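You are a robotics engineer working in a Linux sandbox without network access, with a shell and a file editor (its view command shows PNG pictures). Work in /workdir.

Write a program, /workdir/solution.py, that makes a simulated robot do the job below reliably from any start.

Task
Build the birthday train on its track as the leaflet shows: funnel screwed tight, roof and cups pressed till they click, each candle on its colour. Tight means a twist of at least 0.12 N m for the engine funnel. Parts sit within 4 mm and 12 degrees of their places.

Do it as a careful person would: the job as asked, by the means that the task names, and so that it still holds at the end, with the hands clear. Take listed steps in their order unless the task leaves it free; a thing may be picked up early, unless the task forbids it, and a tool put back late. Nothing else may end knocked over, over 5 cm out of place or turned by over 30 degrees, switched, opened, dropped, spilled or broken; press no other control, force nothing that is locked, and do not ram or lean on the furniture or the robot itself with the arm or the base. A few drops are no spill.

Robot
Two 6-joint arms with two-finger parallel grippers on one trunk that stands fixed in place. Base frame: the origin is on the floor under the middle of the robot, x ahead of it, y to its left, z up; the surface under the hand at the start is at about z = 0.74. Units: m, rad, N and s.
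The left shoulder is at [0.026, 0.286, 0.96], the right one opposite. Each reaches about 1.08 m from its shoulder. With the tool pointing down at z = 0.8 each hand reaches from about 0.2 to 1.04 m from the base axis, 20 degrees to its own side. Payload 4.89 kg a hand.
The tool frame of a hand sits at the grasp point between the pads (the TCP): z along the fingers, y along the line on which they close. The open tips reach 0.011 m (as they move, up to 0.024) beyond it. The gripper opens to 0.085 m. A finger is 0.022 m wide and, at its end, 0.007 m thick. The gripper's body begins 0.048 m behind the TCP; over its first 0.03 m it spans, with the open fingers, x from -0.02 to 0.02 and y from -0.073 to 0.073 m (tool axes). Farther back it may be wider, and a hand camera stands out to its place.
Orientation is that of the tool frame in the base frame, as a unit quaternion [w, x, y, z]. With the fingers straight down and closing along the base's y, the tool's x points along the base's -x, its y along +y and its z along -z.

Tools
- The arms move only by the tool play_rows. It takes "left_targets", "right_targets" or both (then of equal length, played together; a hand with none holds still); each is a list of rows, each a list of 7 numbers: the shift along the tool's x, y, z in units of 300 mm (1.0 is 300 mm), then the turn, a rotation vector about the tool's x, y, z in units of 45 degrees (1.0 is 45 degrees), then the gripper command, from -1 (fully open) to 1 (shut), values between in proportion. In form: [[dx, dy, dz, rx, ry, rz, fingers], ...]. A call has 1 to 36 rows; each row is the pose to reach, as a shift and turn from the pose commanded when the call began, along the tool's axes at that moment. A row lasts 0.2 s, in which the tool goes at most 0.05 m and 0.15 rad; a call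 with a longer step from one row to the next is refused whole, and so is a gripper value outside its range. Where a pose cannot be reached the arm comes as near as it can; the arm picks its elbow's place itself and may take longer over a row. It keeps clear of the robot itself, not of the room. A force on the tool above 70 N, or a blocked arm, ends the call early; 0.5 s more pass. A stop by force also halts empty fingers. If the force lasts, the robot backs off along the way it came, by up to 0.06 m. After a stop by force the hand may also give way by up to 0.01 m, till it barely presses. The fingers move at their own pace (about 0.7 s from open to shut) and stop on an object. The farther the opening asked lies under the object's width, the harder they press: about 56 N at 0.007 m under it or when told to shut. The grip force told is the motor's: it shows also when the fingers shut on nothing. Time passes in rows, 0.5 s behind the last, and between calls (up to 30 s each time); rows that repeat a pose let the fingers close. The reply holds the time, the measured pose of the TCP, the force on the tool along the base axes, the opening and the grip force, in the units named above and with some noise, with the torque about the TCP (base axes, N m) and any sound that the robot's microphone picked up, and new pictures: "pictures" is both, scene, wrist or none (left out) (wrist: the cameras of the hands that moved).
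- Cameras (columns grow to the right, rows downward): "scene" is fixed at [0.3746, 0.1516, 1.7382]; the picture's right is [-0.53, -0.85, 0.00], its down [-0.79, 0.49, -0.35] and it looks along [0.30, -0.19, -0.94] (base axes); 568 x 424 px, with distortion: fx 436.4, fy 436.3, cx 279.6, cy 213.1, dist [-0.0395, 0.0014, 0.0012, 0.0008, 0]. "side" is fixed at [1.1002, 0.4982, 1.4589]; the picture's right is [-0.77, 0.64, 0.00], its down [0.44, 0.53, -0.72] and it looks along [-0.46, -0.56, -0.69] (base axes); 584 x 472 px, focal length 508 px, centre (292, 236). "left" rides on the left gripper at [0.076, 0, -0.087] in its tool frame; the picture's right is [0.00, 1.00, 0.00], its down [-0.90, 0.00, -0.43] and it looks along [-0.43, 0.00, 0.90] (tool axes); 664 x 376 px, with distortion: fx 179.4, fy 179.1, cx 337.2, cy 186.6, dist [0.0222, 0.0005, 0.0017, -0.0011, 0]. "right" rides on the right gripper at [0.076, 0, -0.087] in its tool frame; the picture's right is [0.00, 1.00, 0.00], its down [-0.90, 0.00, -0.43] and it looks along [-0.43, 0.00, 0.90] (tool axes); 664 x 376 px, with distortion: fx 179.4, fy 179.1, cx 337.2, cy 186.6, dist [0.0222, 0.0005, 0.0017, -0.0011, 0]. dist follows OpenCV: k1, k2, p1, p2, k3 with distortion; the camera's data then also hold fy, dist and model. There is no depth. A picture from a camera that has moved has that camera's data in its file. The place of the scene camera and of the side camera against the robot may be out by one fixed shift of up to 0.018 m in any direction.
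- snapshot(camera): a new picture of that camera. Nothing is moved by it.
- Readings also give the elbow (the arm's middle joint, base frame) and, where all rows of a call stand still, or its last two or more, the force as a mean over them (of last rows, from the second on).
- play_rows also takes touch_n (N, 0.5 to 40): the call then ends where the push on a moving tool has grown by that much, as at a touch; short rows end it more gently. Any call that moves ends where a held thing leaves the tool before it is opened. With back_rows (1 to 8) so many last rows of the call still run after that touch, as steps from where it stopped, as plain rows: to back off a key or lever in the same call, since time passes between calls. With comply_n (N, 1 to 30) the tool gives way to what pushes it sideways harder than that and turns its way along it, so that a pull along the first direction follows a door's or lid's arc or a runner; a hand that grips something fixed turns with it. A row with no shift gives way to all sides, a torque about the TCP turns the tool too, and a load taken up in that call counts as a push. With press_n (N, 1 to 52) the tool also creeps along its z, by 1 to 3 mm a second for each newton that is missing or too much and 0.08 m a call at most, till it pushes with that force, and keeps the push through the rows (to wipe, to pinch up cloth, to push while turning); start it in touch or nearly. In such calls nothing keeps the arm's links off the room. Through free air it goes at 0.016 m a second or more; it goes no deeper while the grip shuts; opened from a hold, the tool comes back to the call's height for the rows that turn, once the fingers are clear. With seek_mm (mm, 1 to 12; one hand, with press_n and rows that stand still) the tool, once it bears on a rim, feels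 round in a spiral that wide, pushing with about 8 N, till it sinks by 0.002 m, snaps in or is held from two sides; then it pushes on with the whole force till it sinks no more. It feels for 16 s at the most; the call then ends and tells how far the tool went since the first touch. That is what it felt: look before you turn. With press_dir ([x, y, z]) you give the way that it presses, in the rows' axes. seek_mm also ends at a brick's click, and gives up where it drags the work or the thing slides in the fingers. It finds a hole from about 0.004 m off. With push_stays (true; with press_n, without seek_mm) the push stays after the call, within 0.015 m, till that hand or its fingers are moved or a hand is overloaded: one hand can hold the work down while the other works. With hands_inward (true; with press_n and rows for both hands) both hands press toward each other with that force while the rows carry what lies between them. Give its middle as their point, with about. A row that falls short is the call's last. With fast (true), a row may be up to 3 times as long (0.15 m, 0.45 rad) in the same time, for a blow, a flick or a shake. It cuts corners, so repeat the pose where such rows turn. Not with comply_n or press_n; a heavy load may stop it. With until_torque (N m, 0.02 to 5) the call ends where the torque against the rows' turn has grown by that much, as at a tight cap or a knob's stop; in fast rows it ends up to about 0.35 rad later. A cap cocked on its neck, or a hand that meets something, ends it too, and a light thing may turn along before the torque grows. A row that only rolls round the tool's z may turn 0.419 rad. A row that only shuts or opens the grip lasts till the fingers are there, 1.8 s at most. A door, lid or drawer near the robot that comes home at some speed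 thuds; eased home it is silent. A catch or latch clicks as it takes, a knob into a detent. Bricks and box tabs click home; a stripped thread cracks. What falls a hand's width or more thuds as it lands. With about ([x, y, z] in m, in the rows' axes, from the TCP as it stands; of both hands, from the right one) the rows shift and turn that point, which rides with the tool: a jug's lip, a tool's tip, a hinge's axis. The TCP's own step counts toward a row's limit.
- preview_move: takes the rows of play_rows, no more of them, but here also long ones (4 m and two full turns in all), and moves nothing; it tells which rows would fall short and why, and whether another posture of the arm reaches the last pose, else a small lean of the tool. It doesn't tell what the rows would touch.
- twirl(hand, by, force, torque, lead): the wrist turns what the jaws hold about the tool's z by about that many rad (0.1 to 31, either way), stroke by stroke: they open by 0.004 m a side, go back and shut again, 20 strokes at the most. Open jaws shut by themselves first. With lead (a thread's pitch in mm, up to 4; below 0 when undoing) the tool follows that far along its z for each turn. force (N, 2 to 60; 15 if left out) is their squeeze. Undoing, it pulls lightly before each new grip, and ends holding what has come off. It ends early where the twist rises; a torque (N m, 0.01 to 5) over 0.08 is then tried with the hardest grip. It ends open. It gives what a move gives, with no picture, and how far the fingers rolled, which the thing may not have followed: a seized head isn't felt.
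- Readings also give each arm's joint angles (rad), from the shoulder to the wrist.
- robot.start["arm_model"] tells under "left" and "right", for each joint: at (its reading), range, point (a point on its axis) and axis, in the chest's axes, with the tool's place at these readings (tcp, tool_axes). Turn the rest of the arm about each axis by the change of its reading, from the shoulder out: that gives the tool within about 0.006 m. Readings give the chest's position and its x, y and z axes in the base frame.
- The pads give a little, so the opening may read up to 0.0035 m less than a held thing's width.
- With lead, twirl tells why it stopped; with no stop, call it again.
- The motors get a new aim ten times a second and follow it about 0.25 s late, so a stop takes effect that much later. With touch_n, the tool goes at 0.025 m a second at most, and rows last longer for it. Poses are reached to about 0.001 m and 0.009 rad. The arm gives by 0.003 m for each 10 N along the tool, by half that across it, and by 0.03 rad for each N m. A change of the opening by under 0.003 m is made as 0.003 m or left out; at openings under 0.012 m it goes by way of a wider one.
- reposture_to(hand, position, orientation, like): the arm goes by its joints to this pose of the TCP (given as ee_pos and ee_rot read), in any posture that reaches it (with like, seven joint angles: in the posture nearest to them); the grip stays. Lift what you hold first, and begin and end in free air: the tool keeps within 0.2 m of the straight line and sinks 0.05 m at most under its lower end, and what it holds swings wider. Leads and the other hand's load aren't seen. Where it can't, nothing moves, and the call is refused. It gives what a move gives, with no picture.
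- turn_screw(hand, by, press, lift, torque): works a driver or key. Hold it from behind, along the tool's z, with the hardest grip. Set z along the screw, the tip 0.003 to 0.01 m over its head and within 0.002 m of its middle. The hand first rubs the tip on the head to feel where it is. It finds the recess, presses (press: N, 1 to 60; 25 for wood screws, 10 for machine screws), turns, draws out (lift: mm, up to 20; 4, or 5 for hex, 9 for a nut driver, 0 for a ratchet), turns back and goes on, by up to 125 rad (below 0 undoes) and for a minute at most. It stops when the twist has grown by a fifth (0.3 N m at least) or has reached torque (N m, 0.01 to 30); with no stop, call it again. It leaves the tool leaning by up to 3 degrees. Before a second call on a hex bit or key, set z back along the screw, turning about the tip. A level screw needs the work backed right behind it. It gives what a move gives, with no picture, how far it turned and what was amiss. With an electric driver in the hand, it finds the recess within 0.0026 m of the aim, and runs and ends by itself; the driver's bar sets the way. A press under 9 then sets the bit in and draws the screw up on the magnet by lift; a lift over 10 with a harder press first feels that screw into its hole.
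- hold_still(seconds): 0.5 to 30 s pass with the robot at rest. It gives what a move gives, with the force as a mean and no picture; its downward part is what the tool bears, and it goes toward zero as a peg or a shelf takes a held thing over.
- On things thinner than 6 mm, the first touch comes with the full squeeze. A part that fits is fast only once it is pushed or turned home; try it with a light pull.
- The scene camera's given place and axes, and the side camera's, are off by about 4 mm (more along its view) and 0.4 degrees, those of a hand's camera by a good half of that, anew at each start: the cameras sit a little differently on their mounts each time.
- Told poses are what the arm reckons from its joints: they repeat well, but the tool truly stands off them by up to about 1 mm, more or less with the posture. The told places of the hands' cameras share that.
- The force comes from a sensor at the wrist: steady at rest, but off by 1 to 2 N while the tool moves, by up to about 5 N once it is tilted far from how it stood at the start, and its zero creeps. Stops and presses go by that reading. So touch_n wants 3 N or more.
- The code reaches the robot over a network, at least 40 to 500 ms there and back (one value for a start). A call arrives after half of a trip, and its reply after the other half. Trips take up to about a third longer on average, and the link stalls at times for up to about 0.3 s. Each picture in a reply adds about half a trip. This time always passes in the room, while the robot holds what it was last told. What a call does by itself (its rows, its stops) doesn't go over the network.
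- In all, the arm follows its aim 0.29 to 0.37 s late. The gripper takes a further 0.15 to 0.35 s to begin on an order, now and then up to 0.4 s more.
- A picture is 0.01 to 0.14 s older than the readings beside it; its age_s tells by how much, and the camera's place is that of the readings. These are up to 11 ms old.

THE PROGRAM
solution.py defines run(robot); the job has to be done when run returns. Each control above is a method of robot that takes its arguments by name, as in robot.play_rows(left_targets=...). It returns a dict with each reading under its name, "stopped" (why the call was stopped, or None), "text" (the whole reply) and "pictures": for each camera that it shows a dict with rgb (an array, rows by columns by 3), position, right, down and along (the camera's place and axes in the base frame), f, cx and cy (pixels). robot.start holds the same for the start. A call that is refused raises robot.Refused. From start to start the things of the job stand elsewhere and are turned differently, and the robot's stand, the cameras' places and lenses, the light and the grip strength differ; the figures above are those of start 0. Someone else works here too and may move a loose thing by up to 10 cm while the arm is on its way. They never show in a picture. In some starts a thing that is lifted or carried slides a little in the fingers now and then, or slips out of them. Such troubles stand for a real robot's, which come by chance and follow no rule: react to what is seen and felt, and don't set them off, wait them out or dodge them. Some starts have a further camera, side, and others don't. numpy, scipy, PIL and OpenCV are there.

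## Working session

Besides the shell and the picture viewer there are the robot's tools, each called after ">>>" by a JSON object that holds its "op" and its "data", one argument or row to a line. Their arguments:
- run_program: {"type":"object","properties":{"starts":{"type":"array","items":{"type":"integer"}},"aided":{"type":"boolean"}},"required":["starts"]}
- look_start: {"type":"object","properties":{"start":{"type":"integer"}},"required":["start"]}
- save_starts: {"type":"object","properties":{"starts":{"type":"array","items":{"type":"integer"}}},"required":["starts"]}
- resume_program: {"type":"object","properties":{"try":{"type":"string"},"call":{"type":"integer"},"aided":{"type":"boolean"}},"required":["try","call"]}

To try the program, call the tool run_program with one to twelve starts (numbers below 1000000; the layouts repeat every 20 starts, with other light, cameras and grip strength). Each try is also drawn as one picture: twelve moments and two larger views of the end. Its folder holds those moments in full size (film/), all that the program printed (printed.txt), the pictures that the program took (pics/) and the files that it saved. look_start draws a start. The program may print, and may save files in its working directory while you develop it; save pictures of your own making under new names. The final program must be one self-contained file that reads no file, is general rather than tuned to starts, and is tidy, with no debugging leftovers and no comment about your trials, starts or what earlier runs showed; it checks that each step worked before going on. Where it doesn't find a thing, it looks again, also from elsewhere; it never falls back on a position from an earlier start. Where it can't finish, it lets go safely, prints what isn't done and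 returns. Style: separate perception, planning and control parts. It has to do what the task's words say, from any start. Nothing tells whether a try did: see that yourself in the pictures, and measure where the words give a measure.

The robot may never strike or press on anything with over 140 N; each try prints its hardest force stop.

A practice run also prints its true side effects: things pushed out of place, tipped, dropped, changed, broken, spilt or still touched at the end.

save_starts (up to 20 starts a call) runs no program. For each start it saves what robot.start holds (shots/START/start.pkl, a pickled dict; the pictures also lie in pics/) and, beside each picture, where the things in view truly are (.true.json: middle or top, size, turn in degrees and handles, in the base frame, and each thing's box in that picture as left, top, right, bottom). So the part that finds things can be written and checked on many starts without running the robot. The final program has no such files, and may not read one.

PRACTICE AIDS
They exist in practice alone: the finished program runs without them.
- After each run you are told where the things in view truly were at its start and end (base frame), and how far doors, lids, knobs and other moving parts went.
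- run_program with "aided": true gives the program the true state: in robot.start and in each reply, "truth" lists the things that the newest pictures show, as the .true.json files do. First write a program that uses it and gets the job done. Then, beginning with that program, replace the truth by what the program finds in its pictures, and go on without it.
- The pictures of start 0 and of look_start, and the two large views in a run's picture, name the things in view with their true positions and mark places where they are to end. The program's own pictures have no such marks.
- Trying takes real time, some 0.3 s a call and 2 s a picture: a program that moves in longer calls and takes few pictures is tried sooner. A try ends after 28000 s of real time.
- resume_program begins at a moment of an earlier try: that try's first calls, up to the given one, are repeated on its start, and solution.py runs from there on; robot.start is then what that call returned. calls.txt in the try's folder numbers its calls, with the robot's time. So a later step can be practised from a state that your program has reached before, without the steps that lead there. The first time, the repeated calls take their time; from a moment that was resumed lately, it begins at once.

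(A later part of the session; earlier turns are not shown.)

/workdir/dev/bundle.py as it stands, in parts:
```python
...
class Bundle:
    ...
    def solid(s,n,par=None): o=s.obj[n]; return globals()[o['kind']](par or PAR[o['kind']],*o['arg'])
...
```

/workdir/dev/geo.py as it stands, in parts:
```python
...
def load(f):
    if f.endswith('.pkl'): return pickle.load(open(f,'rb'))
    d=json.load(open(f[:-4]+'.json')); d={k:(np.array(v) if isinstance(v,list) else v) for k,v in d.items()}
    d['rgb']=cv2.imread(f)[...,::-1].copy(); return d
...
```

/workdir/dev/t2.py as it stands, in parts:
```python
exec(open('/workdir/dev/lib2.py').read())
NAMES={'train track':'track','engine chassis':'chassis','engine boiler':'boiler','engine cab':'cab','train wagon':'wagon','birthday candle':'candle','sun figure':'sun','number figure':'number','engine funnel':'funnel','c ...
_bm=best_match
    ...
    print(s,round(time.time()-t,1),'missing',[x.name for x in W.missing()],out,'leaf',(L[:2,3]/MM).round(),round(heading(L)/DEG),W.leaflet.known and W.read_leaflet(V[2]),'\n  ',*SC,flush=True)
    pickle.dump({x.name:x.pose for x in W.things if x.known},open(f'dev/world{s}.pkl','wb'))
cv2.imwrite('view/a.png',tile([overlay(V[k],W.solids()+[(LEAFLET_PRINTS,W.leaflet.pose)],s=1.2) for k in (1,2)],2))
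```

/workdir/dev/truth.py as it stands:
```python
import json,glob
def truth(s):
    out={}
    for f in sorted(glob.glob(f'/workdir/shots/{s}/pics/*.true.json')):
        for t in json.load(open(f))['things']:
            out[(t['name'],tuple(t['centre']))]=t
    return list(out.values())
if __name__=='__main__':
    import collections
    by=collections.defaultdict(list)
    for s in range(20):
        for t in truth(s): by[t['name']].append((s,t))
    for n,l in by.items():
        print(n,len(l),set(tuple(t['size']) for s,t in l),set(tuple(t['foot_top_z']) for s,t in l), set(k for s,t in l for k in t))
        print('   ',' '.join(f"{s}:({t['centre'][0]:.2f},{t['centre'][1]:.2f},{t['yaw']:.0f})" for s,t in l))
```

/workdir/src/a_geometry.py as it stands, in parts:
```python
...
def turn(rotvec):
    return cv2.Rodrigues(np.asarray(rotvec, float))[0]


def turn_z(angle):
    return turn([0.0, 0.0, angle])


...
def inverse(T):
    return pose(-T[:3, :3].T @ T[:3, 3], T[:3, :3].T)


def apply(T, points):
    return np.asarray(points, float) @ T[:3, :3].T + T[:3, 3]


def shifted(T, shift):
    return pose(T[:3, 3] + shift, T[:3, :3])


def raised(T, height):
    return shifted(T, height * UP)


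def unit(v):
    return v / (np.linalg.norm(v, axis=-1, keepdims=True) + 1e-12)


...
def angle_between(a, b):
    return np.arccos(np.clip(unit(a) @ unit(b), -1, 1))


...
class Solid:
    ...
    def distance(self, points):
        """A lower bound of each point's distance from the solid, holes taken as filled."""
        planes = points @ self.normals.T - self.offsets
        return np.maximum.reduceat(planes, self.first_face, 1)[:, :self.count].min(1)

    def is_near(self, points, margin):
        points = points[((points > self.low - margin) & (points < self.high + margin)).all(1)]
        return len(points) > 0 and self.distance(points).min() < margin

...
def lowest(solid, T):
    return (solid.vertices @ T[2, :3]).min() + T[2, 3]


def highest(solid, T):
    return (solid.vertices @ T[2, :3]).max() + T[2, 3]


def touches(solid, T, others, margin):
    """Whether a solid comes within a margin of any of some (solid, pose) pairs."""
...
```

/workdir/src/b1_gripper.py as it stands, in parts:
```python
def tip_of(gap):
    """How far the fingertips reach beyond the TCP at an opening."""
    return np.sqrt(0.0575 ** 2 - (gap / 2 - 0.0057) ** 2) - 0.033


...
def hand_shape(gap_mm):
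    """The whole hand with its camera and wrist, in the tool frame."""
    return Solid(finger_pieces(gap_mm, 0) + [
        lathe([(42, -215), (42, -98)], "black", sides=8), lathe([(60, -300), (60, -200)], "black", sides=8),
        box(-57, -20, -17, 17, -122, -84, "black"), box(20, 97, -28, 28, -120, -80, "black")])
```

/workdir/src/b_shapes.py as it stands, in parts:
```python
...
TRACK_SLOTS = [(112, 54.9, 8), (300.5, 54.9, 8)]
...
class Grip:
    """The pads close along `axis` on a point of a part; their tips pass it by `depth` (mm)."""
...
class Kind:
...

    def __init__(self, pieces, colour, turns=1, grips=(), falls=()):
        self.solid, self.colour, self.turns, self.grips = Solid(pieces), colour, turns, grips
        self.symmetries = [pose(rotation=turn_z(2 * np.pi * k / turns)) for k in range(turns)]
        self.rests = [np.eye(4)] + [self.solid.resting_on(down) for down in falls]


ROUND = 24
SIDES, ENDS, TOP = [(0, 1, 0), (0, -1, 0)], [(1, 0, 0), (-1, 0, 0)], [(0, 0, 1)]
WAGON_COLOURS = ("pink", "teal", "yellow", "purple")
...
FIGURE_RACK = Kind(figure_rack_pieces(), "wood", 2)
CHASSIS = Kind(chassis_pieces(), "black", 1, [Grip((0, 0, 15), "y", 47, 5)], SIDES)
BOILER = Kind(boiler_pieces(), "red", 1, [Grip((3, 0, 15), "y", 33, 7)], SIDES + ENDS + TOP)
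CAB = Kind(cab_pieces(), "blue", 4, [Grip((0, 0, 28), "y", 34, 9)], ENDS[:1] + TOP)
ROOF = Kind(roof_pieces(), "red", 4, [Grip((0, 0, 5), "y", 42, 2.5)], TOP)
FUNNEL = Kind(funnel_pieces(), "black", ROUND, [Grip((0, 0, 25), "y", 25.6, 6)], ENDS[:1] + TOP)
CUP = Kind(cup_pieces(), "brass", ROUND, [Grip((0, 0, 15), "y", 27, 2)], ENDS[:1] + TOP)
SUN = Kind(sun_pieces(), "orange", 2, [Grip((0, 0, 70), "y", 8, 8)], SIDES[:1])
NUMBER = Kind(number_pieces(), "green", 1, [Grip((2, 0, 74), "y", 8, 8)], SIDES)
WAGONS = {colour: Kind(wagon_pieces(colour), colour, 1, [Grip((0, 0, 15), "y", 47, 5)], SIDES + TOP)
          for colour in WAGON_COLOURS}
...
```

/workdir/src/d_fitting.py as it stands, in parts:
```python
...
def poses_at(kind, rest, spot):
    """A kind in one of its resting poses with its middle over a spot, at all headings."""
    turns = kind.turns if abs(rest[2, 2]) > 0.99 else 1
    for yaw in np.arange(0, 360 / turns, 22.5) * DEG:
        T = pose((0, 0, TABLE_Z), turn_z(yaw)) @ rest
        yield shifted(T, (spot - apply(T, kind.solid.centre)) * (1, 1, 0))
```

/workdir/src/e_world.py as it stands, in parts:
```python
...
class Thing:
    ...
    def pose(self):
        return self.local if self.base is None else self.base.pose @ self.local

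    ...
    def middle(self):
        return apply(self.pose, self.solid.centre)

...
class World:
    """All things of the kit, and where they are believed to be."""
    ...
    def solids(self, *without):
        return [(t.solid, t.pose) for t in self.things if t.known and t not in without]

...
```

View /workdir/view/a.png

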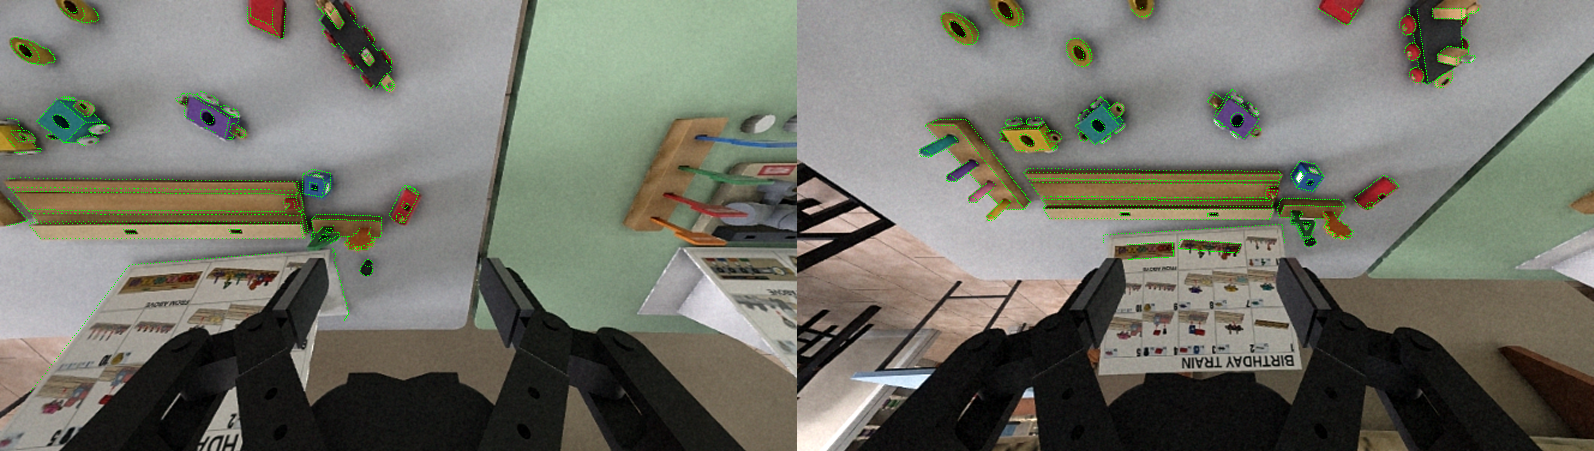

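```bash
cd /workdir; cat > src/f_planning.py <<'E'


# =============================================================================
# Planning: reach, routes and grasps
# =============================================================================

FULL_GAP = 0.085
MAX_ROLL = 2.9
MAX_TILT = 62 * DEG
LINK_RADIUS = 0.065


class Setback(Exception):
    """Something did not go as it should; the step can be tried again."""


class Arm:
    """The reach of a six-joint arm. A tool pose is also given by position, direction and roll."""

    def __init__(self, model, chest):
        points, axes = apply(chest, model["point"]), np.array(model["axis"]) @ chest[:3, :3].T
        self.base = points[0]
        self.span = sum(np.linalg.norm(np.cross(points[b] - points[a], axes[1])) for a, b in ((1, 3), (3, 4)))
        self.offset = (points[6] - points[0]) @ axes[1]
        self.link = (points[6] - points[4]) @ axes[5]
        self.hand_length = abs((apply(chest, model["tcp"]) - points[5]) @ axes[6])

    def wrist(self, position, direction):
        """The reach that is left, the direction of the wrist's link, and the wrist's two first joints."""
        centre = position - self.hand_length * direction
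        x, y, z = centre - self.base
        radial = np.sqrt(max(x * x + y * y - self.offset ** 2, 1e-6))
        pan = np.arctan2(y, x) - np.arctan2(self.offset, radial)
        out, across = np.array([np.cos(pan), np.sin(pan), 0]), np.array([-np.sin(pan), np.cos(pan), 0])
        link = unit((direction @ out) * UP - direction[2] * out)
        joint = centre - self.link * link
        slack = self.span - np.hypot(radial - self.link * link @ out, z - self.link * link[2])
        return slack, link, np.array([joint, joint - self.offset * across])

    def slack_and_roll(self, T):
        slack, link, _ = self.wrist(T[:3, 3], T[:3, 2])
        return slack, np.arctan2(-link @ T[:3, 1], -link @ T[:3, 0])

    def tool_pose(self, position, direction=-UP, roll=0.0):
        """The pose, drawn in toward the shoulder as far as it takes to reach it."""
        position = np.array(position, float)
        for _ in range(4):
            slack, link, _ = self.wrist(position, direction)
            if slack > 3 * MM:
                break
            position += unit((self.base - position) * (1, 1, 0)) * (6 * MM - slack)
        x = turn(-roll * direction) @ -link
        return pose(position, np.column_stack([x, np.cross(direction, x), direction]))

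    def between(self, A, B, step):
        """Poses from A (left out) to B that do not cross the stop of the last joint."""
        rolls = [self.slack_and_roll(T)[1] for T in (A, B)]
        swing = abs(rolls[1] - rolls[0]) + angle_between(A[:3, 2], B[:3, 2])
        count = 1 + int(np.linalg.norm(B[:3, 3] - A[:3, 3]) / step + swing / 0.2)
        poses = []
        for share in np.linspace(0, 1, count + 1)[1:]:
            mix = A + share * (B - A)
            poses.append(self.tool_pose(mix[:3, 3], unit(mix[:3, 2]), rolls[0] + share * (rolls[1] - rolls[0])))
        return poses

    def is_clear(self, T, gap, obstacles, margin, load=None, floor=1.5 * MM):
        """Whether the arm reaches a pose, with hand, wrist and load away from everything."""
        slack, _, joints = self.wrist(T[:3, 3], T[:3, 2])
        if slack < 2 * MM or joints[:, 2].min() < TABLE_Z + 0.1 + LINK_RADIUS:
            return False
        if any(solid.is_near(apply(inverse(P), joints), LINK_RADIUS) for solid, P in obstacles if solid.radius > 0.15):
            return False
        moving = [(hand_shape(round(gap / MM)), T)] + ([(load.solid, T @ load.local)] if load else [])
        return not any(lowest(solid, P) < TABLE_Z + floor or touches(solid, P, obstacles, margin) for solid, P in moving)

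    def route(self, start, goal, gap, obstacles, load=None):
        """The lowest clear way up, across and down. An empty hand stays above any loose thing."""
        far = np.linalg.norm((goal - start)[:2, 3]) > 0.12
        floor = 0.085 if far and not load else 0.012
        levels = min(start[2, 3], goal[2, 3]) + np.array([0, 0.02, 0.04, 0.06, 0.09, 0.12, 0.16, 0.22, 0.3])
        for margin, back, level in itertools.product((14 * MM, 4 * MM), (0, 0.15), levels):
            A, B = (raised(T, max(level - T[2, 3], 0)) for T in (start, goal))
            corners = [A] + [shifted(T, (-back, 0, 0)) for T in (A, B) if back] + [B]
            across = [T for a, b in zip(corners, corners[1:]) for T in self.between(a, b, 0.025)]
            up, down = self.between(start, A, 0.025), self.between(B, goal, 0.025)
            if (all(self.is_clear(T, gap, obstacles, margin, load, floor) for T in across)
                    and all(self.is_clear(T, gap, obstacles, 0, load, 0) for T in up[1:] + down)):
                return up + across + down
        raise Setback("there is no clear way for the hand")


@dataclass
class Grasp:
    """The tool's pose in a part's frame."""
    grip: Grip
    tool: np.ndarray

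    @property
    def width(self):
        return self.grip.width * MM


def grasps_of(kind):
    for grip in kind.grips:
        k = "xyz".index(grip.axis)
        axis = np.eye(3)[k]
        for angle, side in itertools.product(np.arange(0, 360, 10) * DEG, (1, -1)):
            z = turn(axis * angle) @ np.eye(3)[(k + 1) % 3]
            position = np.array(grip.point) * MM + z * (grip.depth * MM - tip_of(grip.width * MM))
            yield Grasp(grip, pose(position, np.column_stack([np.cross(side * axis, z), side * axis, z])))


def clear_height(solid, T, obstacles):
    """How far a part has to rise to be free of what it sits in."""
    return next((h for h in np.arange(2, 100, 2) * MM if not touches(solid, raised(T, h), obstacles, 0.1 * MM)), 0.1)


@dataclass
class Hold:
    """One way to hold a part where it is or will be: `part` is its pose, turned within its symmetry."""
    cost: float
    part: np.ndarray
    tool: np.ndarray
    lift: float
    opening: float = 0.0


class Station:
    """A pose of a part, and the ways in which the hands can hold it there."""

    def __init__(self, part, T, obstacles, plays, max_tilt=MAX_TILT):
        self.part, self.pose, self.obstacles, self.plays, self.max_tilt = part, T, obstacles, plays, max_tilt
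        self.lift = clear_height(part.solid, T, obstacles) + 14 * MM
        self.options, self.checked = {}, {}

    def holds(self, hand, grasp):
        """The holds within reach, cheapest first."""
        key = hand, id(grasp)
        if key not in self.options:
            holds = []
            for T in self.pose @ np.array(self.part.kind.symmetries):
                tool = T @ grasp.tool
                tilt = np.arccos(np.clip(-tool[2, 2], -1, 1))
                if tilt > self.max_tilt or abs(tool[2, 1]) > 0.2:
                    continue
                slack, roll = hand.arm.slack_and_roll(raised(tool, self.lift))
                if slack > 4 * MM and abs(roll) < MAX_ROLL:
                    cost = (tilt / (20 * DEG)) ** 2 + 2 * max(-tool[2, 0], 0) + 0.05 * roll ** 2
                    cost += 20 * max(0.04 - slack, 0) - slack - 0.5 * hand.is_above(tool)
                    holds.append(Hold(cost, T, tool, self.lift))
            self.options[key] = sorted(holds, key=lambda hold: hold.cost)
        return self.options[key]

    def clear_hold(self, hand, grasp):
        """The cheapest hold with room for the open fingers, or None."""
        key = hand, id(grasp)
        if key not in self.checked:
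            tries = [(hold.cost + penalty, hold, grasp.width + 2 * play, margin)
                     for hold in self.holds(hand, grasp) for play, margin, penalty in self.plays]
            self.checked[key] = next((Hold(cost, hold.part, hold.tool, hold.lift, gap)
                                      for cost, hold, gap, margin in sorted(tries, key=lambda t: t[0])
                                      if self.has_room(hand.arm, hold, grasp.width, gap, margin)), None)
        return self.checked[key]

    def has_room(self, arm, hold, width, gap, margin):
        return (all(arm.is_clear(raised(hold.tool, h), g, self.obstacles, margin)
                    for h, g in ((0, gap), (0, width), (0.02, gap), (self.lift, gap)))
                and not touches(hand_shape(round(gap / MM)), hold.tool, [(self.part.solid, hold.part)], 1 * MM))


@dataclass
class Transfer:
    """One hand takes a part and puts it at its goal or, if not `final`, at a stopover."""
    cost: float
    hand: object
    grasp: Grasp
    pick: Hold
    place: Hold
    final: bool = True


class Planner:
    TAKING = (9 * MM, 6 * MM, 0.0), (5 * MM, 3 * MM, 0.7), (3 * MM, 1 * MM, 2.5)
    LEAVING = (4 * MM, 1.2 * MM, 0.0), (2.5 * MM, 0.8 * MM, 1.0)

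    def __init__(self, world, hands):
        self.world, self.hands = world, hands
        self.grasps = functools.lru_cache(None)(lambda kind: list(grasps_of(kind)))

    def direct(self, source, target):
        pairs = []
        for hand, grasp in itertools.product(self.hands, self.grasps(source.part.kind)):
            if source.holds(hand, grasp) and target.holds(hand, grasp):
                bound = source.holds(hand, grasp)[0].cost + target.holds(hand, grasp)[0].cost + grasp.grip.penalty
                pairs.append((bound, hand, grasp))
        best = None
        for bound, hand, grasp in sorted(pairs, key=lambda pair: pair[0]):
            if best and bound >= best.cost:
                break
            place = target.clear_hold(hand, grasp)
            pick = place and source.clear_hold(hand, grasp)
            if pick and (not best or pick.cost + place.cost + grasp.grip.penalty < best.cost):
                best = Transfer(pick.cost + place.cost + grasp.grip.penalty, hand, grasp, pick, place)
        return best

    def free_spots(self, part, near):
        """Places on the table, roomy and near ones first."""
        spots = np.array(list(itertools.product(np.arange(0.38, 0.8, 0.03), np.arange(-0.4, 0.41, 0.03), [TABLE_Z + 0.01])))
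        room = np.min([solid.distance(apply(inverse(T), spots)) for solid, T in self.world.solids(part)], axis=0)
        rank = np.linalg.norm((spots - near)[:, :2], axis=1) + 8 * np.maximum(part.solid.radius + 0.045 - room, 0)
        return spots[np.argsort(rank)]

    def plan(self, part, goal, max_tilt):
        """The next transfer: straight to the goal if that goes well, else to a stopover."""
        obstacles = self.world.solids(part)
        source = Station(part, part.pose, obstacles, self.TAKING)
        target = Station(part, goal, obstacles, self.LEAVING, max_tilt)
        best = self.direct(source, target)
        if best and best.cost < 8:
            return best
        rests = [rest for rest in part.kind.rests if lowest(part.solid, rest) + 0.06 > highest(part.solid, rest)]
        spots = [self.free_spots(part, (0.58, y, 0))[0] for y in (0, np.clip(part.middle[1], -0.2, 0.2))]
        for spot, rest in itertools.product(spots, [np.eye(4)] if part.pose[2, 2] > -0.5 else rests):
            for T in list(poses_at(part.kind, rest, spot))[::2] if part.kind.turns != ROUND else [next(poses_at(part.kind, rest, spot))]:
                stopover = Station(part, T, obstacles, self.TAKING)
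                first = self.direct(source, stopover)
                second = first and self.direct(stopover, target)
                if second and (not best or first.cost + second.cost + 3 < best.cost):
                    best = Transfer(first.cost + second.cost + 3, first.hand, first.grasp, first.pick, first.place, False)
        if not best:
            raise Setback(f"no grasp brings the {part.name} to its place")
        return best


@dataclass
class Step:
    """A part goes to its `seat` on a base; a vehicle's eye goes over the pin of the one `ahead`."""
    part: Thing
    base: Thing
    seat: tuple
    finish: str = "rest"
    ahead: Thing = None

    @property
    def references(self):
        return [self.base] + ([self.ahead] if self.ahead else [])

    @property
    def max_tilt(self):
        return 2 * DEG if self.finish == "screw" else MAX_TILT

    def goal(self):
        seat = np.array(self.seat) * MM
        if self.ahead:
            pin = apply(inverse(self.base.pose) @ self.ahead.pose, (self.ahead.kind.coupling, 0, 0))
            coupled = pin[0] + self.part.kind.coupling
            seat[:2] = np.clip(seat[0], coupled - 0.25 * MM, coupled + 0.25 * MM), 0.6 * pin[1]
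        return self.base.pose @ pose(seat)


def steps_of(world, wagon_colours, figure_colours):
    """The steps of the leaflet, in its order."""
    track, chassis = world.track, world.chassis
    wagons = [world.wagons[colour] for colour in wagon_colours]
    steps = [Step(chassis, track, (62, 0, 11)),
             Step(world.cab, chassis, (32, 0, 22), "slide"),
             Step(world.boiler, chassis, (-22, 0, 22), "slide"),
             Step(world.funnel, chassis, (-22, 0, 52.3), "screw"),
             Step(world.roof, chassis, (32, 0, 62), "click")]
    steps += [Step(wagon, track, (164 + 80 * k, 0, 11), ahead=ahead)
              for k, (wagon, ahead) in enumerate(zip(wagons, [chassis] + wagons))]
    steps += [Step(cup, wagon, (0, 0, 17.2), "click") for cup, wagon in zip(world.cups, wagons)]
    steps += [Step(world.candles[colour], cup, (0, 0, 3)) for colour, cup in zip(wagon_colours, world.cups)]
    return steps + [Step(world.figures[colour], track, slot) for colour, slot in zip(figure_colours, TRACK_SLOTS)]
E
python - <<'E'
s=open('/workdir/src/b_shapes.py').read()
s=s.replace('''grips=(), falls=()):
''','''grips=(), falls=(), coupling=0):
        self.coupling = coupling * MM
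''').replace('''"y", 47, 5)], SIDES)''','''"y", 47, 5)], SIDES, 62)''').replace('''"y", 47, 5)], SIDES + TOP)''','''"y", 47, 5)], SIDES + TOP, 40)''')
open('/workdir/src/b_shapes.py','w').write(s)
E
cat > dev/t3.py <<'E'
exec(open('/workdir/dev/lib2.py').read())
import os
class FH:
    def __init__(s,side,st): s.side=side; s.arm=Arm(st['arm_model'][side],pose(st['chest position'],np.array(st['chest axes']).T))
    def is_above(s,T): return False
def world_from_truth(s):
    W=World(); tr=truth(s)
    def P(t,kind,z=0): 
        R=turn_z(t['yaw']*DEG); c=R@kind.solid.centre; return pose((t['centre'][0]-c[0],t['centre'][1]-c[1],.74+z),R)
    g=lambda n:[t for t in tr if t['name']==n]
    for n,th in [('train track',W.track),('engine chassis',W.chassis),('engine boiler',W.boiler),('engine cab',W.cab),('cab roof',W.roof),('engine funnel',W.funnel)]:
        if g(n): th.put(P(g(n)[0],th.kind))
    for t,th in zip(g('train wagon'),W.wagons.values()): th.put(P(t,th.kind))
    cr,fr=W.racks
    cs=g('birthday candle'); cr.put(pose((*np.mean([t['centre'][:2] for t in cs],0),.74),turn_z(cs[0]['yaw']*DEG+np.pi/2)))
    for t,th in zip(cs,W.candles.values()): th.put(P(t,th.kind,.005),cr)
    for n,th in zip(['sun figure','number figure'],W.figures.values()): th.put(P(g(n)[0],th.kind,.005))
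    a,b=[f.pose for f in W.figures.values()]; fr.put(pose((*(a+b)[:2,3]/2,.74),a[:3,:3]))
    return W
for s in map(int,sys.argv[1:]):
    st=pickle.load(open(f'shots/{s}/start.pkl','rb')); H=[FH(h,st) for h in('left','right')]
    if os.path.exists(f'dev/world{s}.pkl'):
        W=World(); D=pickle.load(open(f'dev/world{s}.pkl','rb'))
        for x in W.things: x.put(D[x.name])
    else: W=world_from_truth(s)
    Pl=Planner(W,H); out=[]; t0=time.time()
    tl=lambda T:round(np.degrees(np.arccos(np.clip(-T[2,2],-1,1))))
    for step in steps_of(W,WAGON_COLOURS,('orange','green')):
        if step.part.known:
          for k in range(3):
            try: p=Pl.plan(step.part,step.goal(),step.max_tilt)
            except Setback as e: out.append('!!'+step.part.name); break
            if tl(p.pick.tool) or tl(p.place.tool) or not p.final or p.cost>1.5: out.append(f"{step.part.name}:{p.hand.side[0]}{p.grasp.grip.axis}{tl(p.pick.tool)}/{tl(p.place.tool)}o{(p.pick.opening-p.grasp.width)/MM:.0f}c{p.cost:.1f}{'' if p.final else '>'}")
            if p.final: break
            step.part.put(p.place.part)
        step.part.put(step.goal(),step.base)
    print(s,round(time.time()-t0),*out,flush=True)
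E
export OMP_NUM_THREADS=1; (python dev/t3.py {0..9} > /tmp/a.txt 2>&1 &  python dev/t3.py {10..19} > /tmp/b.txt 2>&1; wait); cat /tmp/a.txt /tmp/b.txt
```

```text
0 3 cab:ly10/10o18c1.7 !!yellow wagon !!purple wagon !!cup 3 !!cup 4 pink candle:ry30/30o18c5.3 teal candle:ry20/20o18c2.8 yellow candle:ry20/20o18c2.4 purple candle:ry10/10o18c1.1 number:ly30/30o18c5.0
1 3 purple wagon:ly0/0o18c2.5> cup 1:ry0/0o18c2.5> pink candle:ly20/20o18c2.6 teal candle:ly10/10o18c1.1 yellow candle:ry10/10o18c0.7 number:ly10/10o18c0.9
2 1 pink candle:ry10/10o18c1.8 teal candle:ry10/10o18c0.8 number:ly20/20o18c2.7
3 3 purple wagon:ly0/0o18c3.0> !!cup 3 cup 4:ry20/20o18c5.6> pink candle:ry30/30o18c4.9 teal candle:ry20/20o18c2.3 yellow candle:ry10/10o18c1.6 number:ly10/10o18c6.1> number:ly20/20o18c2.3
4 2 !!purple wagon !!cup 4 pink candle:ry20/20o18c5.0> teal candle:ly30/30o10c6.0 yellow candle:ry30/30o18c5.7 purple candle:ry30/30o18c5.0 number:ly20/20o18c2.7
5 4 !!yellow wagon !!purple wagon cup 1:ry0/0o18c2.3> !!cup 3 !!cup 4 pink candle:ry30/30o18c4.9 teal candle:ry20/20o18c2.6 yellow candle:ry10/10o18c2.2 purple candle:ry10/10o18c1.2 sun:ly10/10o18c1.3 number:ly0/0o18c5.4> number:ly20/20o18c2.5
6 4 cab:ly10/10o18c1.1 funnel:ly20/20o18c5.8> !!roof !!pink wagon !!teal wagon !!yellow wagon !!purple wagon !!cup 1 !!cup 2 !!cup 3 !!cup 4 pink candle:ry20/20o18c9.0> pink candle:ly20/20o18c2.2 teal candle:ry40/40o18c8.5 yellow candle:ry30/30o18c6.5 purple candle:ry30/30o18c5.3 sun:ly50/50o18c13.2 !!number
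7 5 !!yellow wagon cup 1:ry0/0o18c2.5> cup 2:ry0/0o18c2.4> !!cup 3 !!cup 4 pink candle:ry30/30o18c5.0 teal candle:ry20/20o18c2.5 yellow candle:ry10/10o18c1.6 purple candle:ry10/10o18c0.8 number:ly20/20o18c2.7
8 4 !!yellow wagon !!purple wagon cup 1:ry0/0o18c2.5> !!cup 3 !!cup 4 pink candle:ly20/20o18c2.7 teal candle:ly10/10o18c0.8 yellow candle:ly30/30o18c5.1 purple candle:ly20/20o18c2.7 number:ly20/20o18c3.5
9 4 !!yellow wagon !!purple wagon cup 2:ry0/0o18c2.7> !!cup 3 !!cup 4 pink candle:ry30/30o18c5.4 teal candle:ry20/20o18c2.8 yellow candle:ry20/20o18c2.7 purple candle:ry10/10o18c1.2 number:ly30/30o18c5.0
10 1 pink candle:ly20/20o18c2.4 yellow candle:ry10/10o18c1.5 purple candle:ry10/10o18c0.7
11 2 pink wagon:ry0/0o18c2.6> !!yellow wagon !!purple wagon pink candle:ry30/30o10c8.7> teal candle:ry10/10o18c4.8> yellow candle:ry40/40o18c9.0 purple candle:ry20/20o18c3.9 number:ly40/40o18c8.6
12 1 !!teal wagon !!yellow wagon !!purple wagon pink candle:ry20/20o18c3.4 teal candle:ry20/20o18c2.5 yellow candle:ry20/20o18c3.3 purple candle:ry10/10o18c1.3 number:ly40/40o18c8.6
13 1 pink candle:ry30/30o18c5.1 teal candle:ly10/10o18c1.5 yellow candle:ry10/10o18c1.8 purple candle:ry10/10o18c0.7
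14 2 cab:ly10/10o18c1.0 !!roof !!pink wagon !!teal wagon !!yellow wagon !!purple wagon pink candle:ry10/10o18c6.7> pink candle:ly20/20o18c2.4 teal candle:ry30/30o18c7.0 yellow candle:ry30/30o18c5.5 purple candle:ry30/30o18c5.0 sun:ly50/50o18c13.3 !!number
15 1 teal wagon:ly20/20o18c4.3> pink candle:ry10/10o18c1.8 teal candle:ry10/10o18c0.8 number:ly20/20o18c2.7
16 1 yellow wagon:ry10/10o18c3.8> pink candle:ry30/30o10c5.8 teal candle:ry20/20o18c2.5 yellow candle:ry20/20o18c3.3 purple candle:ry10/10o18c1.0 number:ly10/10o18c1.1
17 1 boiler:ly10/10o18c1.3 yellow wagon:ry0/0o18c2.8> !!purple wagon pink candle:ry30/30o18c5.7 teal candle:ly20/20o18c3.1 yellow candle:ry20/20o18c2.5 purple candle:ry10/10o18c1.1 number:ly10/10o18c1.3
18 1 cab:ly10/10o18c1.5 funnel:ly10/10o18c3.0> !!yellow wagon !!purple wagon pink candle:ry20/20o18c3.1 teal candle:ry20/20o18c2.3 yellow candle:ry20/20o18c2.8 purple candle:ry10/10o18c1.1 number:ly40/40o18c8.4
19 1 !!purple wagon pink candle:ry30/30o18c7.1 teal candle:ry30/30o18c4.9 yellow candle:ry30/30o18c5.1 purple candle:ry10/10o18c1.8 number:ly20/20o18c2.4
```

```bash
cd /workdir; cat > /tmp/d.py <<'E'
exec(open('/workdir/dev/t3.py').read())
st=pickle.load(open(f'shots/0/start.pkl','rb')); H=[FH(h,st) for h in('left','right')]
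for h in H:
    print(vars(h.arm)); print(h.arm.slack_and_roll(pose((.78,-.02,.8),np.diag([-1,1,-1]))))
E
python /tmp/d.py
```

```text
{'base': array([0.06  , 0.4201, 0.9599]), 'span': np.float64(0.8170291025908005), 'offset': np.float64(-0.13398814143809923), 'link': np.float64(0.09997670600426237), 'hand_length': np.float64(0.24205835000933598)}
(np.float64(0.07928400573995387), np.float64(0.38923551184442634))
{'base': array([ 0.0604, -0.4199,  0.9599]), 'span': np.float64(0.8169791572169667), 'offset': np.float64(0.13395598143295356), 'link': np.float64(-0.09998790599165598), 'hand_length': np.float64(0.24206113999378237)}
(np.float64(-0.09899827846409037), np.float64(-0.3437448686566689))
```

```bash
cd /workdir; sed -i 's/self.link = (points\[6\] - points\[4\]) @ axes\[5\]/self.link = abs((points[6] - points[4]) @ axes[5])/' src/f_planning.py; export OMP_NUM_THREADS=1; (python dev/t3.py {0..9} > /tmp/a.txt 2>&1 &  python dev/t3.py {10..19} > /tmp/b.txt 2>&1; wait); cat /tmp/a.txt /tmp/b.txt
```

```text
0 2 cab:ly10/10o18c1.7 number:ly30/30o18c5.0
1 1 number:ly10/10o18c0.9
2 1
3 2 number:ly10/10o18c3.6>
4 1 pink candle:ry10/10o18c0.7 number:ly20/20o18c2.7
5 2 sun:ly10/10o18c1.3 number:ly0/0o18c2.8>
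6 3 cab:ly10/10o18c1.1 funnel:ly20/20o18c5.8> !!roof sun:ly0/0o18c8.5> sun:ry30/30o18c5.2 number:ly10/10o18c4.3>
7 2 cup 4:ry0/0o6c2.5 number:ly20/20o18c2.7
8 2 cup 1:ry0/0o18c2.1> pink candle:ry10/10o18c0.8 number:ly20/20o18c3.5
9 1 number:ly30/30o18c5.0
10 1
11 1 number:ly0/0o18c2.8>
12 1
13 1
14 1 roof:ly0/0o18c3.2> pink wagon:ry30/30o18c7.7> sun:ly0/0o18c7.8> sun:ry30/30o18c4.9 number:ly10/10o18c3.9>
15 1 teal wagon:ly20/20o18c4.1>
16 1 number:ly10/10o18c1.1
17 1 boiler:ly10/10o18c1.3 purple wagon:ly0/0o18c2.1> number:ly10/10o18c1.3
18 1 cab:ly10/10o18c1.5 funnel:ly10/10o18c3.0> number:ry10/10o18c1.0
19 1 number:ly20/20o18c2.4
```

```bash
cd /workdir; python - <<'E'
s=open('/workdir/src/b_shapes.py').read()
s=s.replace('''[Grip((0, 0, 5), "y", 42, 2.5)]''','''[Grip((0, 0, 5), "y", 42, 2.5), Grip((0, 0, 5), "y", 42, 0.8, 1)]''')
s=s.replace('''[Grip((0, 0, 70), "y", 8, 8)]''','''[Grip((0, 0, 70), "y", 8, 8), Grip((0, 0, 66), "x", 48.7, 11, 1.5)]''')
s=s.replace('''[Grip((2, 0, 74), "y", 8, 8)]''','''[Grip((2, 0, 74), "y", 8, 8), Grip((-5.1, 0, 49), "x", 47.5, 7, 2.5)]''')
open('/workdir/src/b_shapes.py','w').write(s)
s=open('/workdir/src/f_planning.py').read()
a=s.index('@dataclass\nclass Transfer'); 
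s=s[:a]+'''@dataclass
class Step:
    """A part goes to a `seat` on a base or the table; a vehicle's eye goes over the pin of the one `ahead`."""
    part: Thing
    base: Thing
    seat: np.ndarray
    finish: str = "rest"
    ahead: Thing = None

    @property
    def references(self):
        return [thing for thing in (self.base, self.ahead) if thing]

    def goal(self):
        seat = self.seat.copy()
        if self.ahead:
            pin = apply(inverse(self.base.pose) @ self.ahead.pose, (self.ahead.kind.coupling, 0, 0))
            coupled = pin[0] + self.part.kind.coupling
            seat[:2, 3] = np.clip(seat[0, 3], coupled - 0.25 * MM, coupled + 0.25 * MM), 0.6 * pin[1]
        return self.base.pose @ seat if self.base else seat


def at(*point_mm):
    return pose(np.array(point_mm) * MM)


def steps_of(world, wagon_colours, figure_colours):
    """The steps of the leaflet, in its order."""
    track, chassis = world.track, world.chassis
    wagons = [world.wagons[colour] for colour in wagon_colours]
    steps = [Step(chassis, track, at(62, 0, 11)),
             Step(world.cab, chassis, at(32, 0, 22), "slide"),
             Step(world.boiler, chassis, at(-22, 0, 22), "slide"),
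             Step(world.funnel, chassis, at(-22, 0, 52.3), "screw"),
             Step(world.roof, chassis, at(32, 0, 62), "click")]
    steps += [Step(wagon, track, at(164 + 80 * k, 0, 11), ahead=ahead)
              for k, (wagon, ahead) in enumerate(zip(wagons, [chassis] + wagons))]
    steps += [Step(cup, wagon, at(0, 0, 17.2), "click") for cup, wagon in zip(world.cups, wagons)]
    steps += [Step(world.candles[colour], cup, at(0, 0, 3)) for colour, cup in zip(wagon_colours, world.cups)]
    figures = [Step(world.figures[colour], track, at(*slot)) for colour, slot in zip(figure_colours, TRACK_SLOTS)]
    return steps + figures[::-1]


@dataclass
class Transfer:
    """One hand takes a part and carries out a step with it."""
    cost: float
    step: Step
    hand: object
    grasp: Grasp
    pick: Hold
    place: Hold


class Planner:
    """Chooses hand and grasp, with a stopover where no one grasp serves at both ends."""

    # The play of the open fingers, the margin to other things, and what such a tight fit costs.
    TAKING = (9 * MM, 6 * MM, 0.0), (5 * MM, 3 * MM, 0.7), (3 * MM, 1 * MM, 2.5)
    LEAVING = (4 * MM, 1.2 * MM, 0.0), (2.5 * MM, 0.8 * MM, 1.0)

    def __init__(self, world, hands):
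        self.world, self.hands = world, hands
        self.grasps = functools.lru_cache(None)(lambda kind: list(grasps_of(kind)))

    def station(self, step, plays):
        max_tilt = 2 * DEG if step.finish == "screw" else MAX_TILT
        return Station(step.part, step.goal(), self.world.solids(step.part), plays, max_tilt)

    def direct(self, source, target, step):
        pairs = []
        for hand, grasp in itertools.product(self.hands, self.grasps(step.part.kind)):
            if source.holds(hand, grasp) and target.holds(hand, grasp):
                bound = source.holds(hand, grasp)[0].cost + target.holds(hand, grasp)[0].cost + grasp.grip.penalty
                pairs.append((bound, hand, grasp))
        best = None
        for bound, hand, grasp in sorted(pairs, key=lambda pair: pair[0]):
            if best and bound >= best.cost:
                break
            place = target.clear_hold(hand, grasp)
            pick = place and source.clear_hold(hand, grasp)
            if pick and (not best or pick.cost + place.cost + grasp.grip.penalty < best.cost):
                best = Transfer(pick.cost + place.cost + grasp.grip.penalty, step, hand, grasp, pick, place)
        return best

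    def free_spot(self, part, near):
        """A roomy place on the table near a point."""
        spots = np.array(list(itertools.product(np.arange(0.4, 0.8, 0.02), np.arange(-0.4, 0.41, 0.02), [TABLE_Z + 0.01])))
        room = np.min([solid.distance(apply(inverse(T), spots)) for solid, T in self.world.solids(part)], axis=0)
        rank = np.linalg.norm(spots[:, :2] - near, axis=1) + 8 * np.maximum(part.solid.radius + 0.045 - room, 0)
        return spots[rank.argmin()]

    def stopovers(self, part):
        """Steps that only put a part down, each with what that costs."""
        world, kind = self.world, part.kind
        if part in world.figures.values():
            for slot in TRACK_SLOTS:
                step = Step(part, world.track, at(*slot))
                if all(np.linalg.norm((f.pose - step.goal())[:3, 3]) > 0.02 for f in world.figures.values() if f.known):
                    yield 2, step
        for y in (0, np.clip(part.middle[1], -0.2, 0.2)):
            spot = self.free_spot(part, (0.58, y))
            for rest in kind.rests if part.pose[2, 2] < 0.9 else kind.rests[:1]:
                tall = highest(part.solid, rest) > 0.069
                for T in list(poses_at(kind, rest, spot))[::2]:
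                    yield 10 if tall else 3, Step(part, None, T)

    def plan(self, step):
        """The next transfer that brings a step nearer."""
        part = step.part
        source = Station(part, part.pose, self.world.solids(part), self.TAKING)
        target = self.station(step, self.LEAVING)
        best = self.direct(source, target, step)
        if best and best.cost < 6:
            return best
        for extra, stopover in self.stopovers(part):
            if best and extra > best.cost:
                continue
            station = self.station(stopover, self.TAKING)
            first = self.direct(source, station, stopover)
            second = first and self.direct(station, target, step)
            if second and (not best or first.cost + second.cost + extra < best.cost):
                best = first
                best.cost += second.cost + extra
        if not best:
            raise Setback(f"no grasp brings the {part.name} to its place")
        return best
'''
open('/workdir/src/f_planning.py','w').write(s)
s=open('/workdir/src/d_fitting.py').read()
s=s.replace("turns = kind.turns if abs(rest[2, 2]) > 0.99 else 1","turns = kind.turns if abs(rest[2, 2]) > 0.99 else 1")
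open('/workdir/src/d_fitting.py','w').write(s)
s=open('/workdir/dev/t3.py').read()
s=s.replace("Pl.plan(step.part,step.goal(),step.max_tilt)","Pl.plan(step); p.final=p.step is step")
open('/workdir/dev/t3.py','w').write(s)
E
export OMP_NUM_THREADS=1; (python dev/t3.py {0..9} > /tmp/a.txt 2>&1 &  python dev/t3.py {10..19} > /tmp/b.txt 2>&1; wait); cat /tmp/a.txt /tmp/b.txt
```

```text
0 2 cab:ly10/10o18c1.7 number:ly30/30o18c5.0
1 1 number:ly10/10o18c0.9
2 1
3 1 number:ly10/10o18c3.2>
4 1 pink candle:ry10/10o18c0.7 number:ly20/20o18c2.7
5 2 number:ly0/0o18c2.6> sun:ly10/10o18c1.3
6 2 cab:ly10/10o18c1.1 funnel:ly20/20o18c5.8> roof:ly10/10o18c1.8 number:ly10/10o18c11.3> sun:lx20/20o18c5.4
7 2 cup 4:ry0/0o6c2.5 number:ly20/20o18c2.7
8 2 cup 1:ry0/0o18c2.1> pink candle:ry10/10o18c0.8 number:ly20/20o18c3.5
9 1 number:ly30/30o18c5.0
10 1
11 1 number:ly0/0o18c7.7> number:ry30/30o18c5.2
12 1
13 1
14 1 roof:ly10/10o18c2.2 pink wagon:ry30/30o18c7.7> number:ly10/10o18c10.8> sun:lx20/20o18c4.9
15 1 teal wagon:ly20/20o18c4.1>
16 1 number:ly10/10o18c1.1
17 1 boiler:ly10/10o18c1.3 purple wagon:ly0/0o18c2.4> number:ly10/10o18c1.3
18 1 cab:ly10/10o18c1.5 funnel:ly10/10o18c3.0> number:ry10/10o18c1.0
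19 1 number:ly20/20o18c2.4
```

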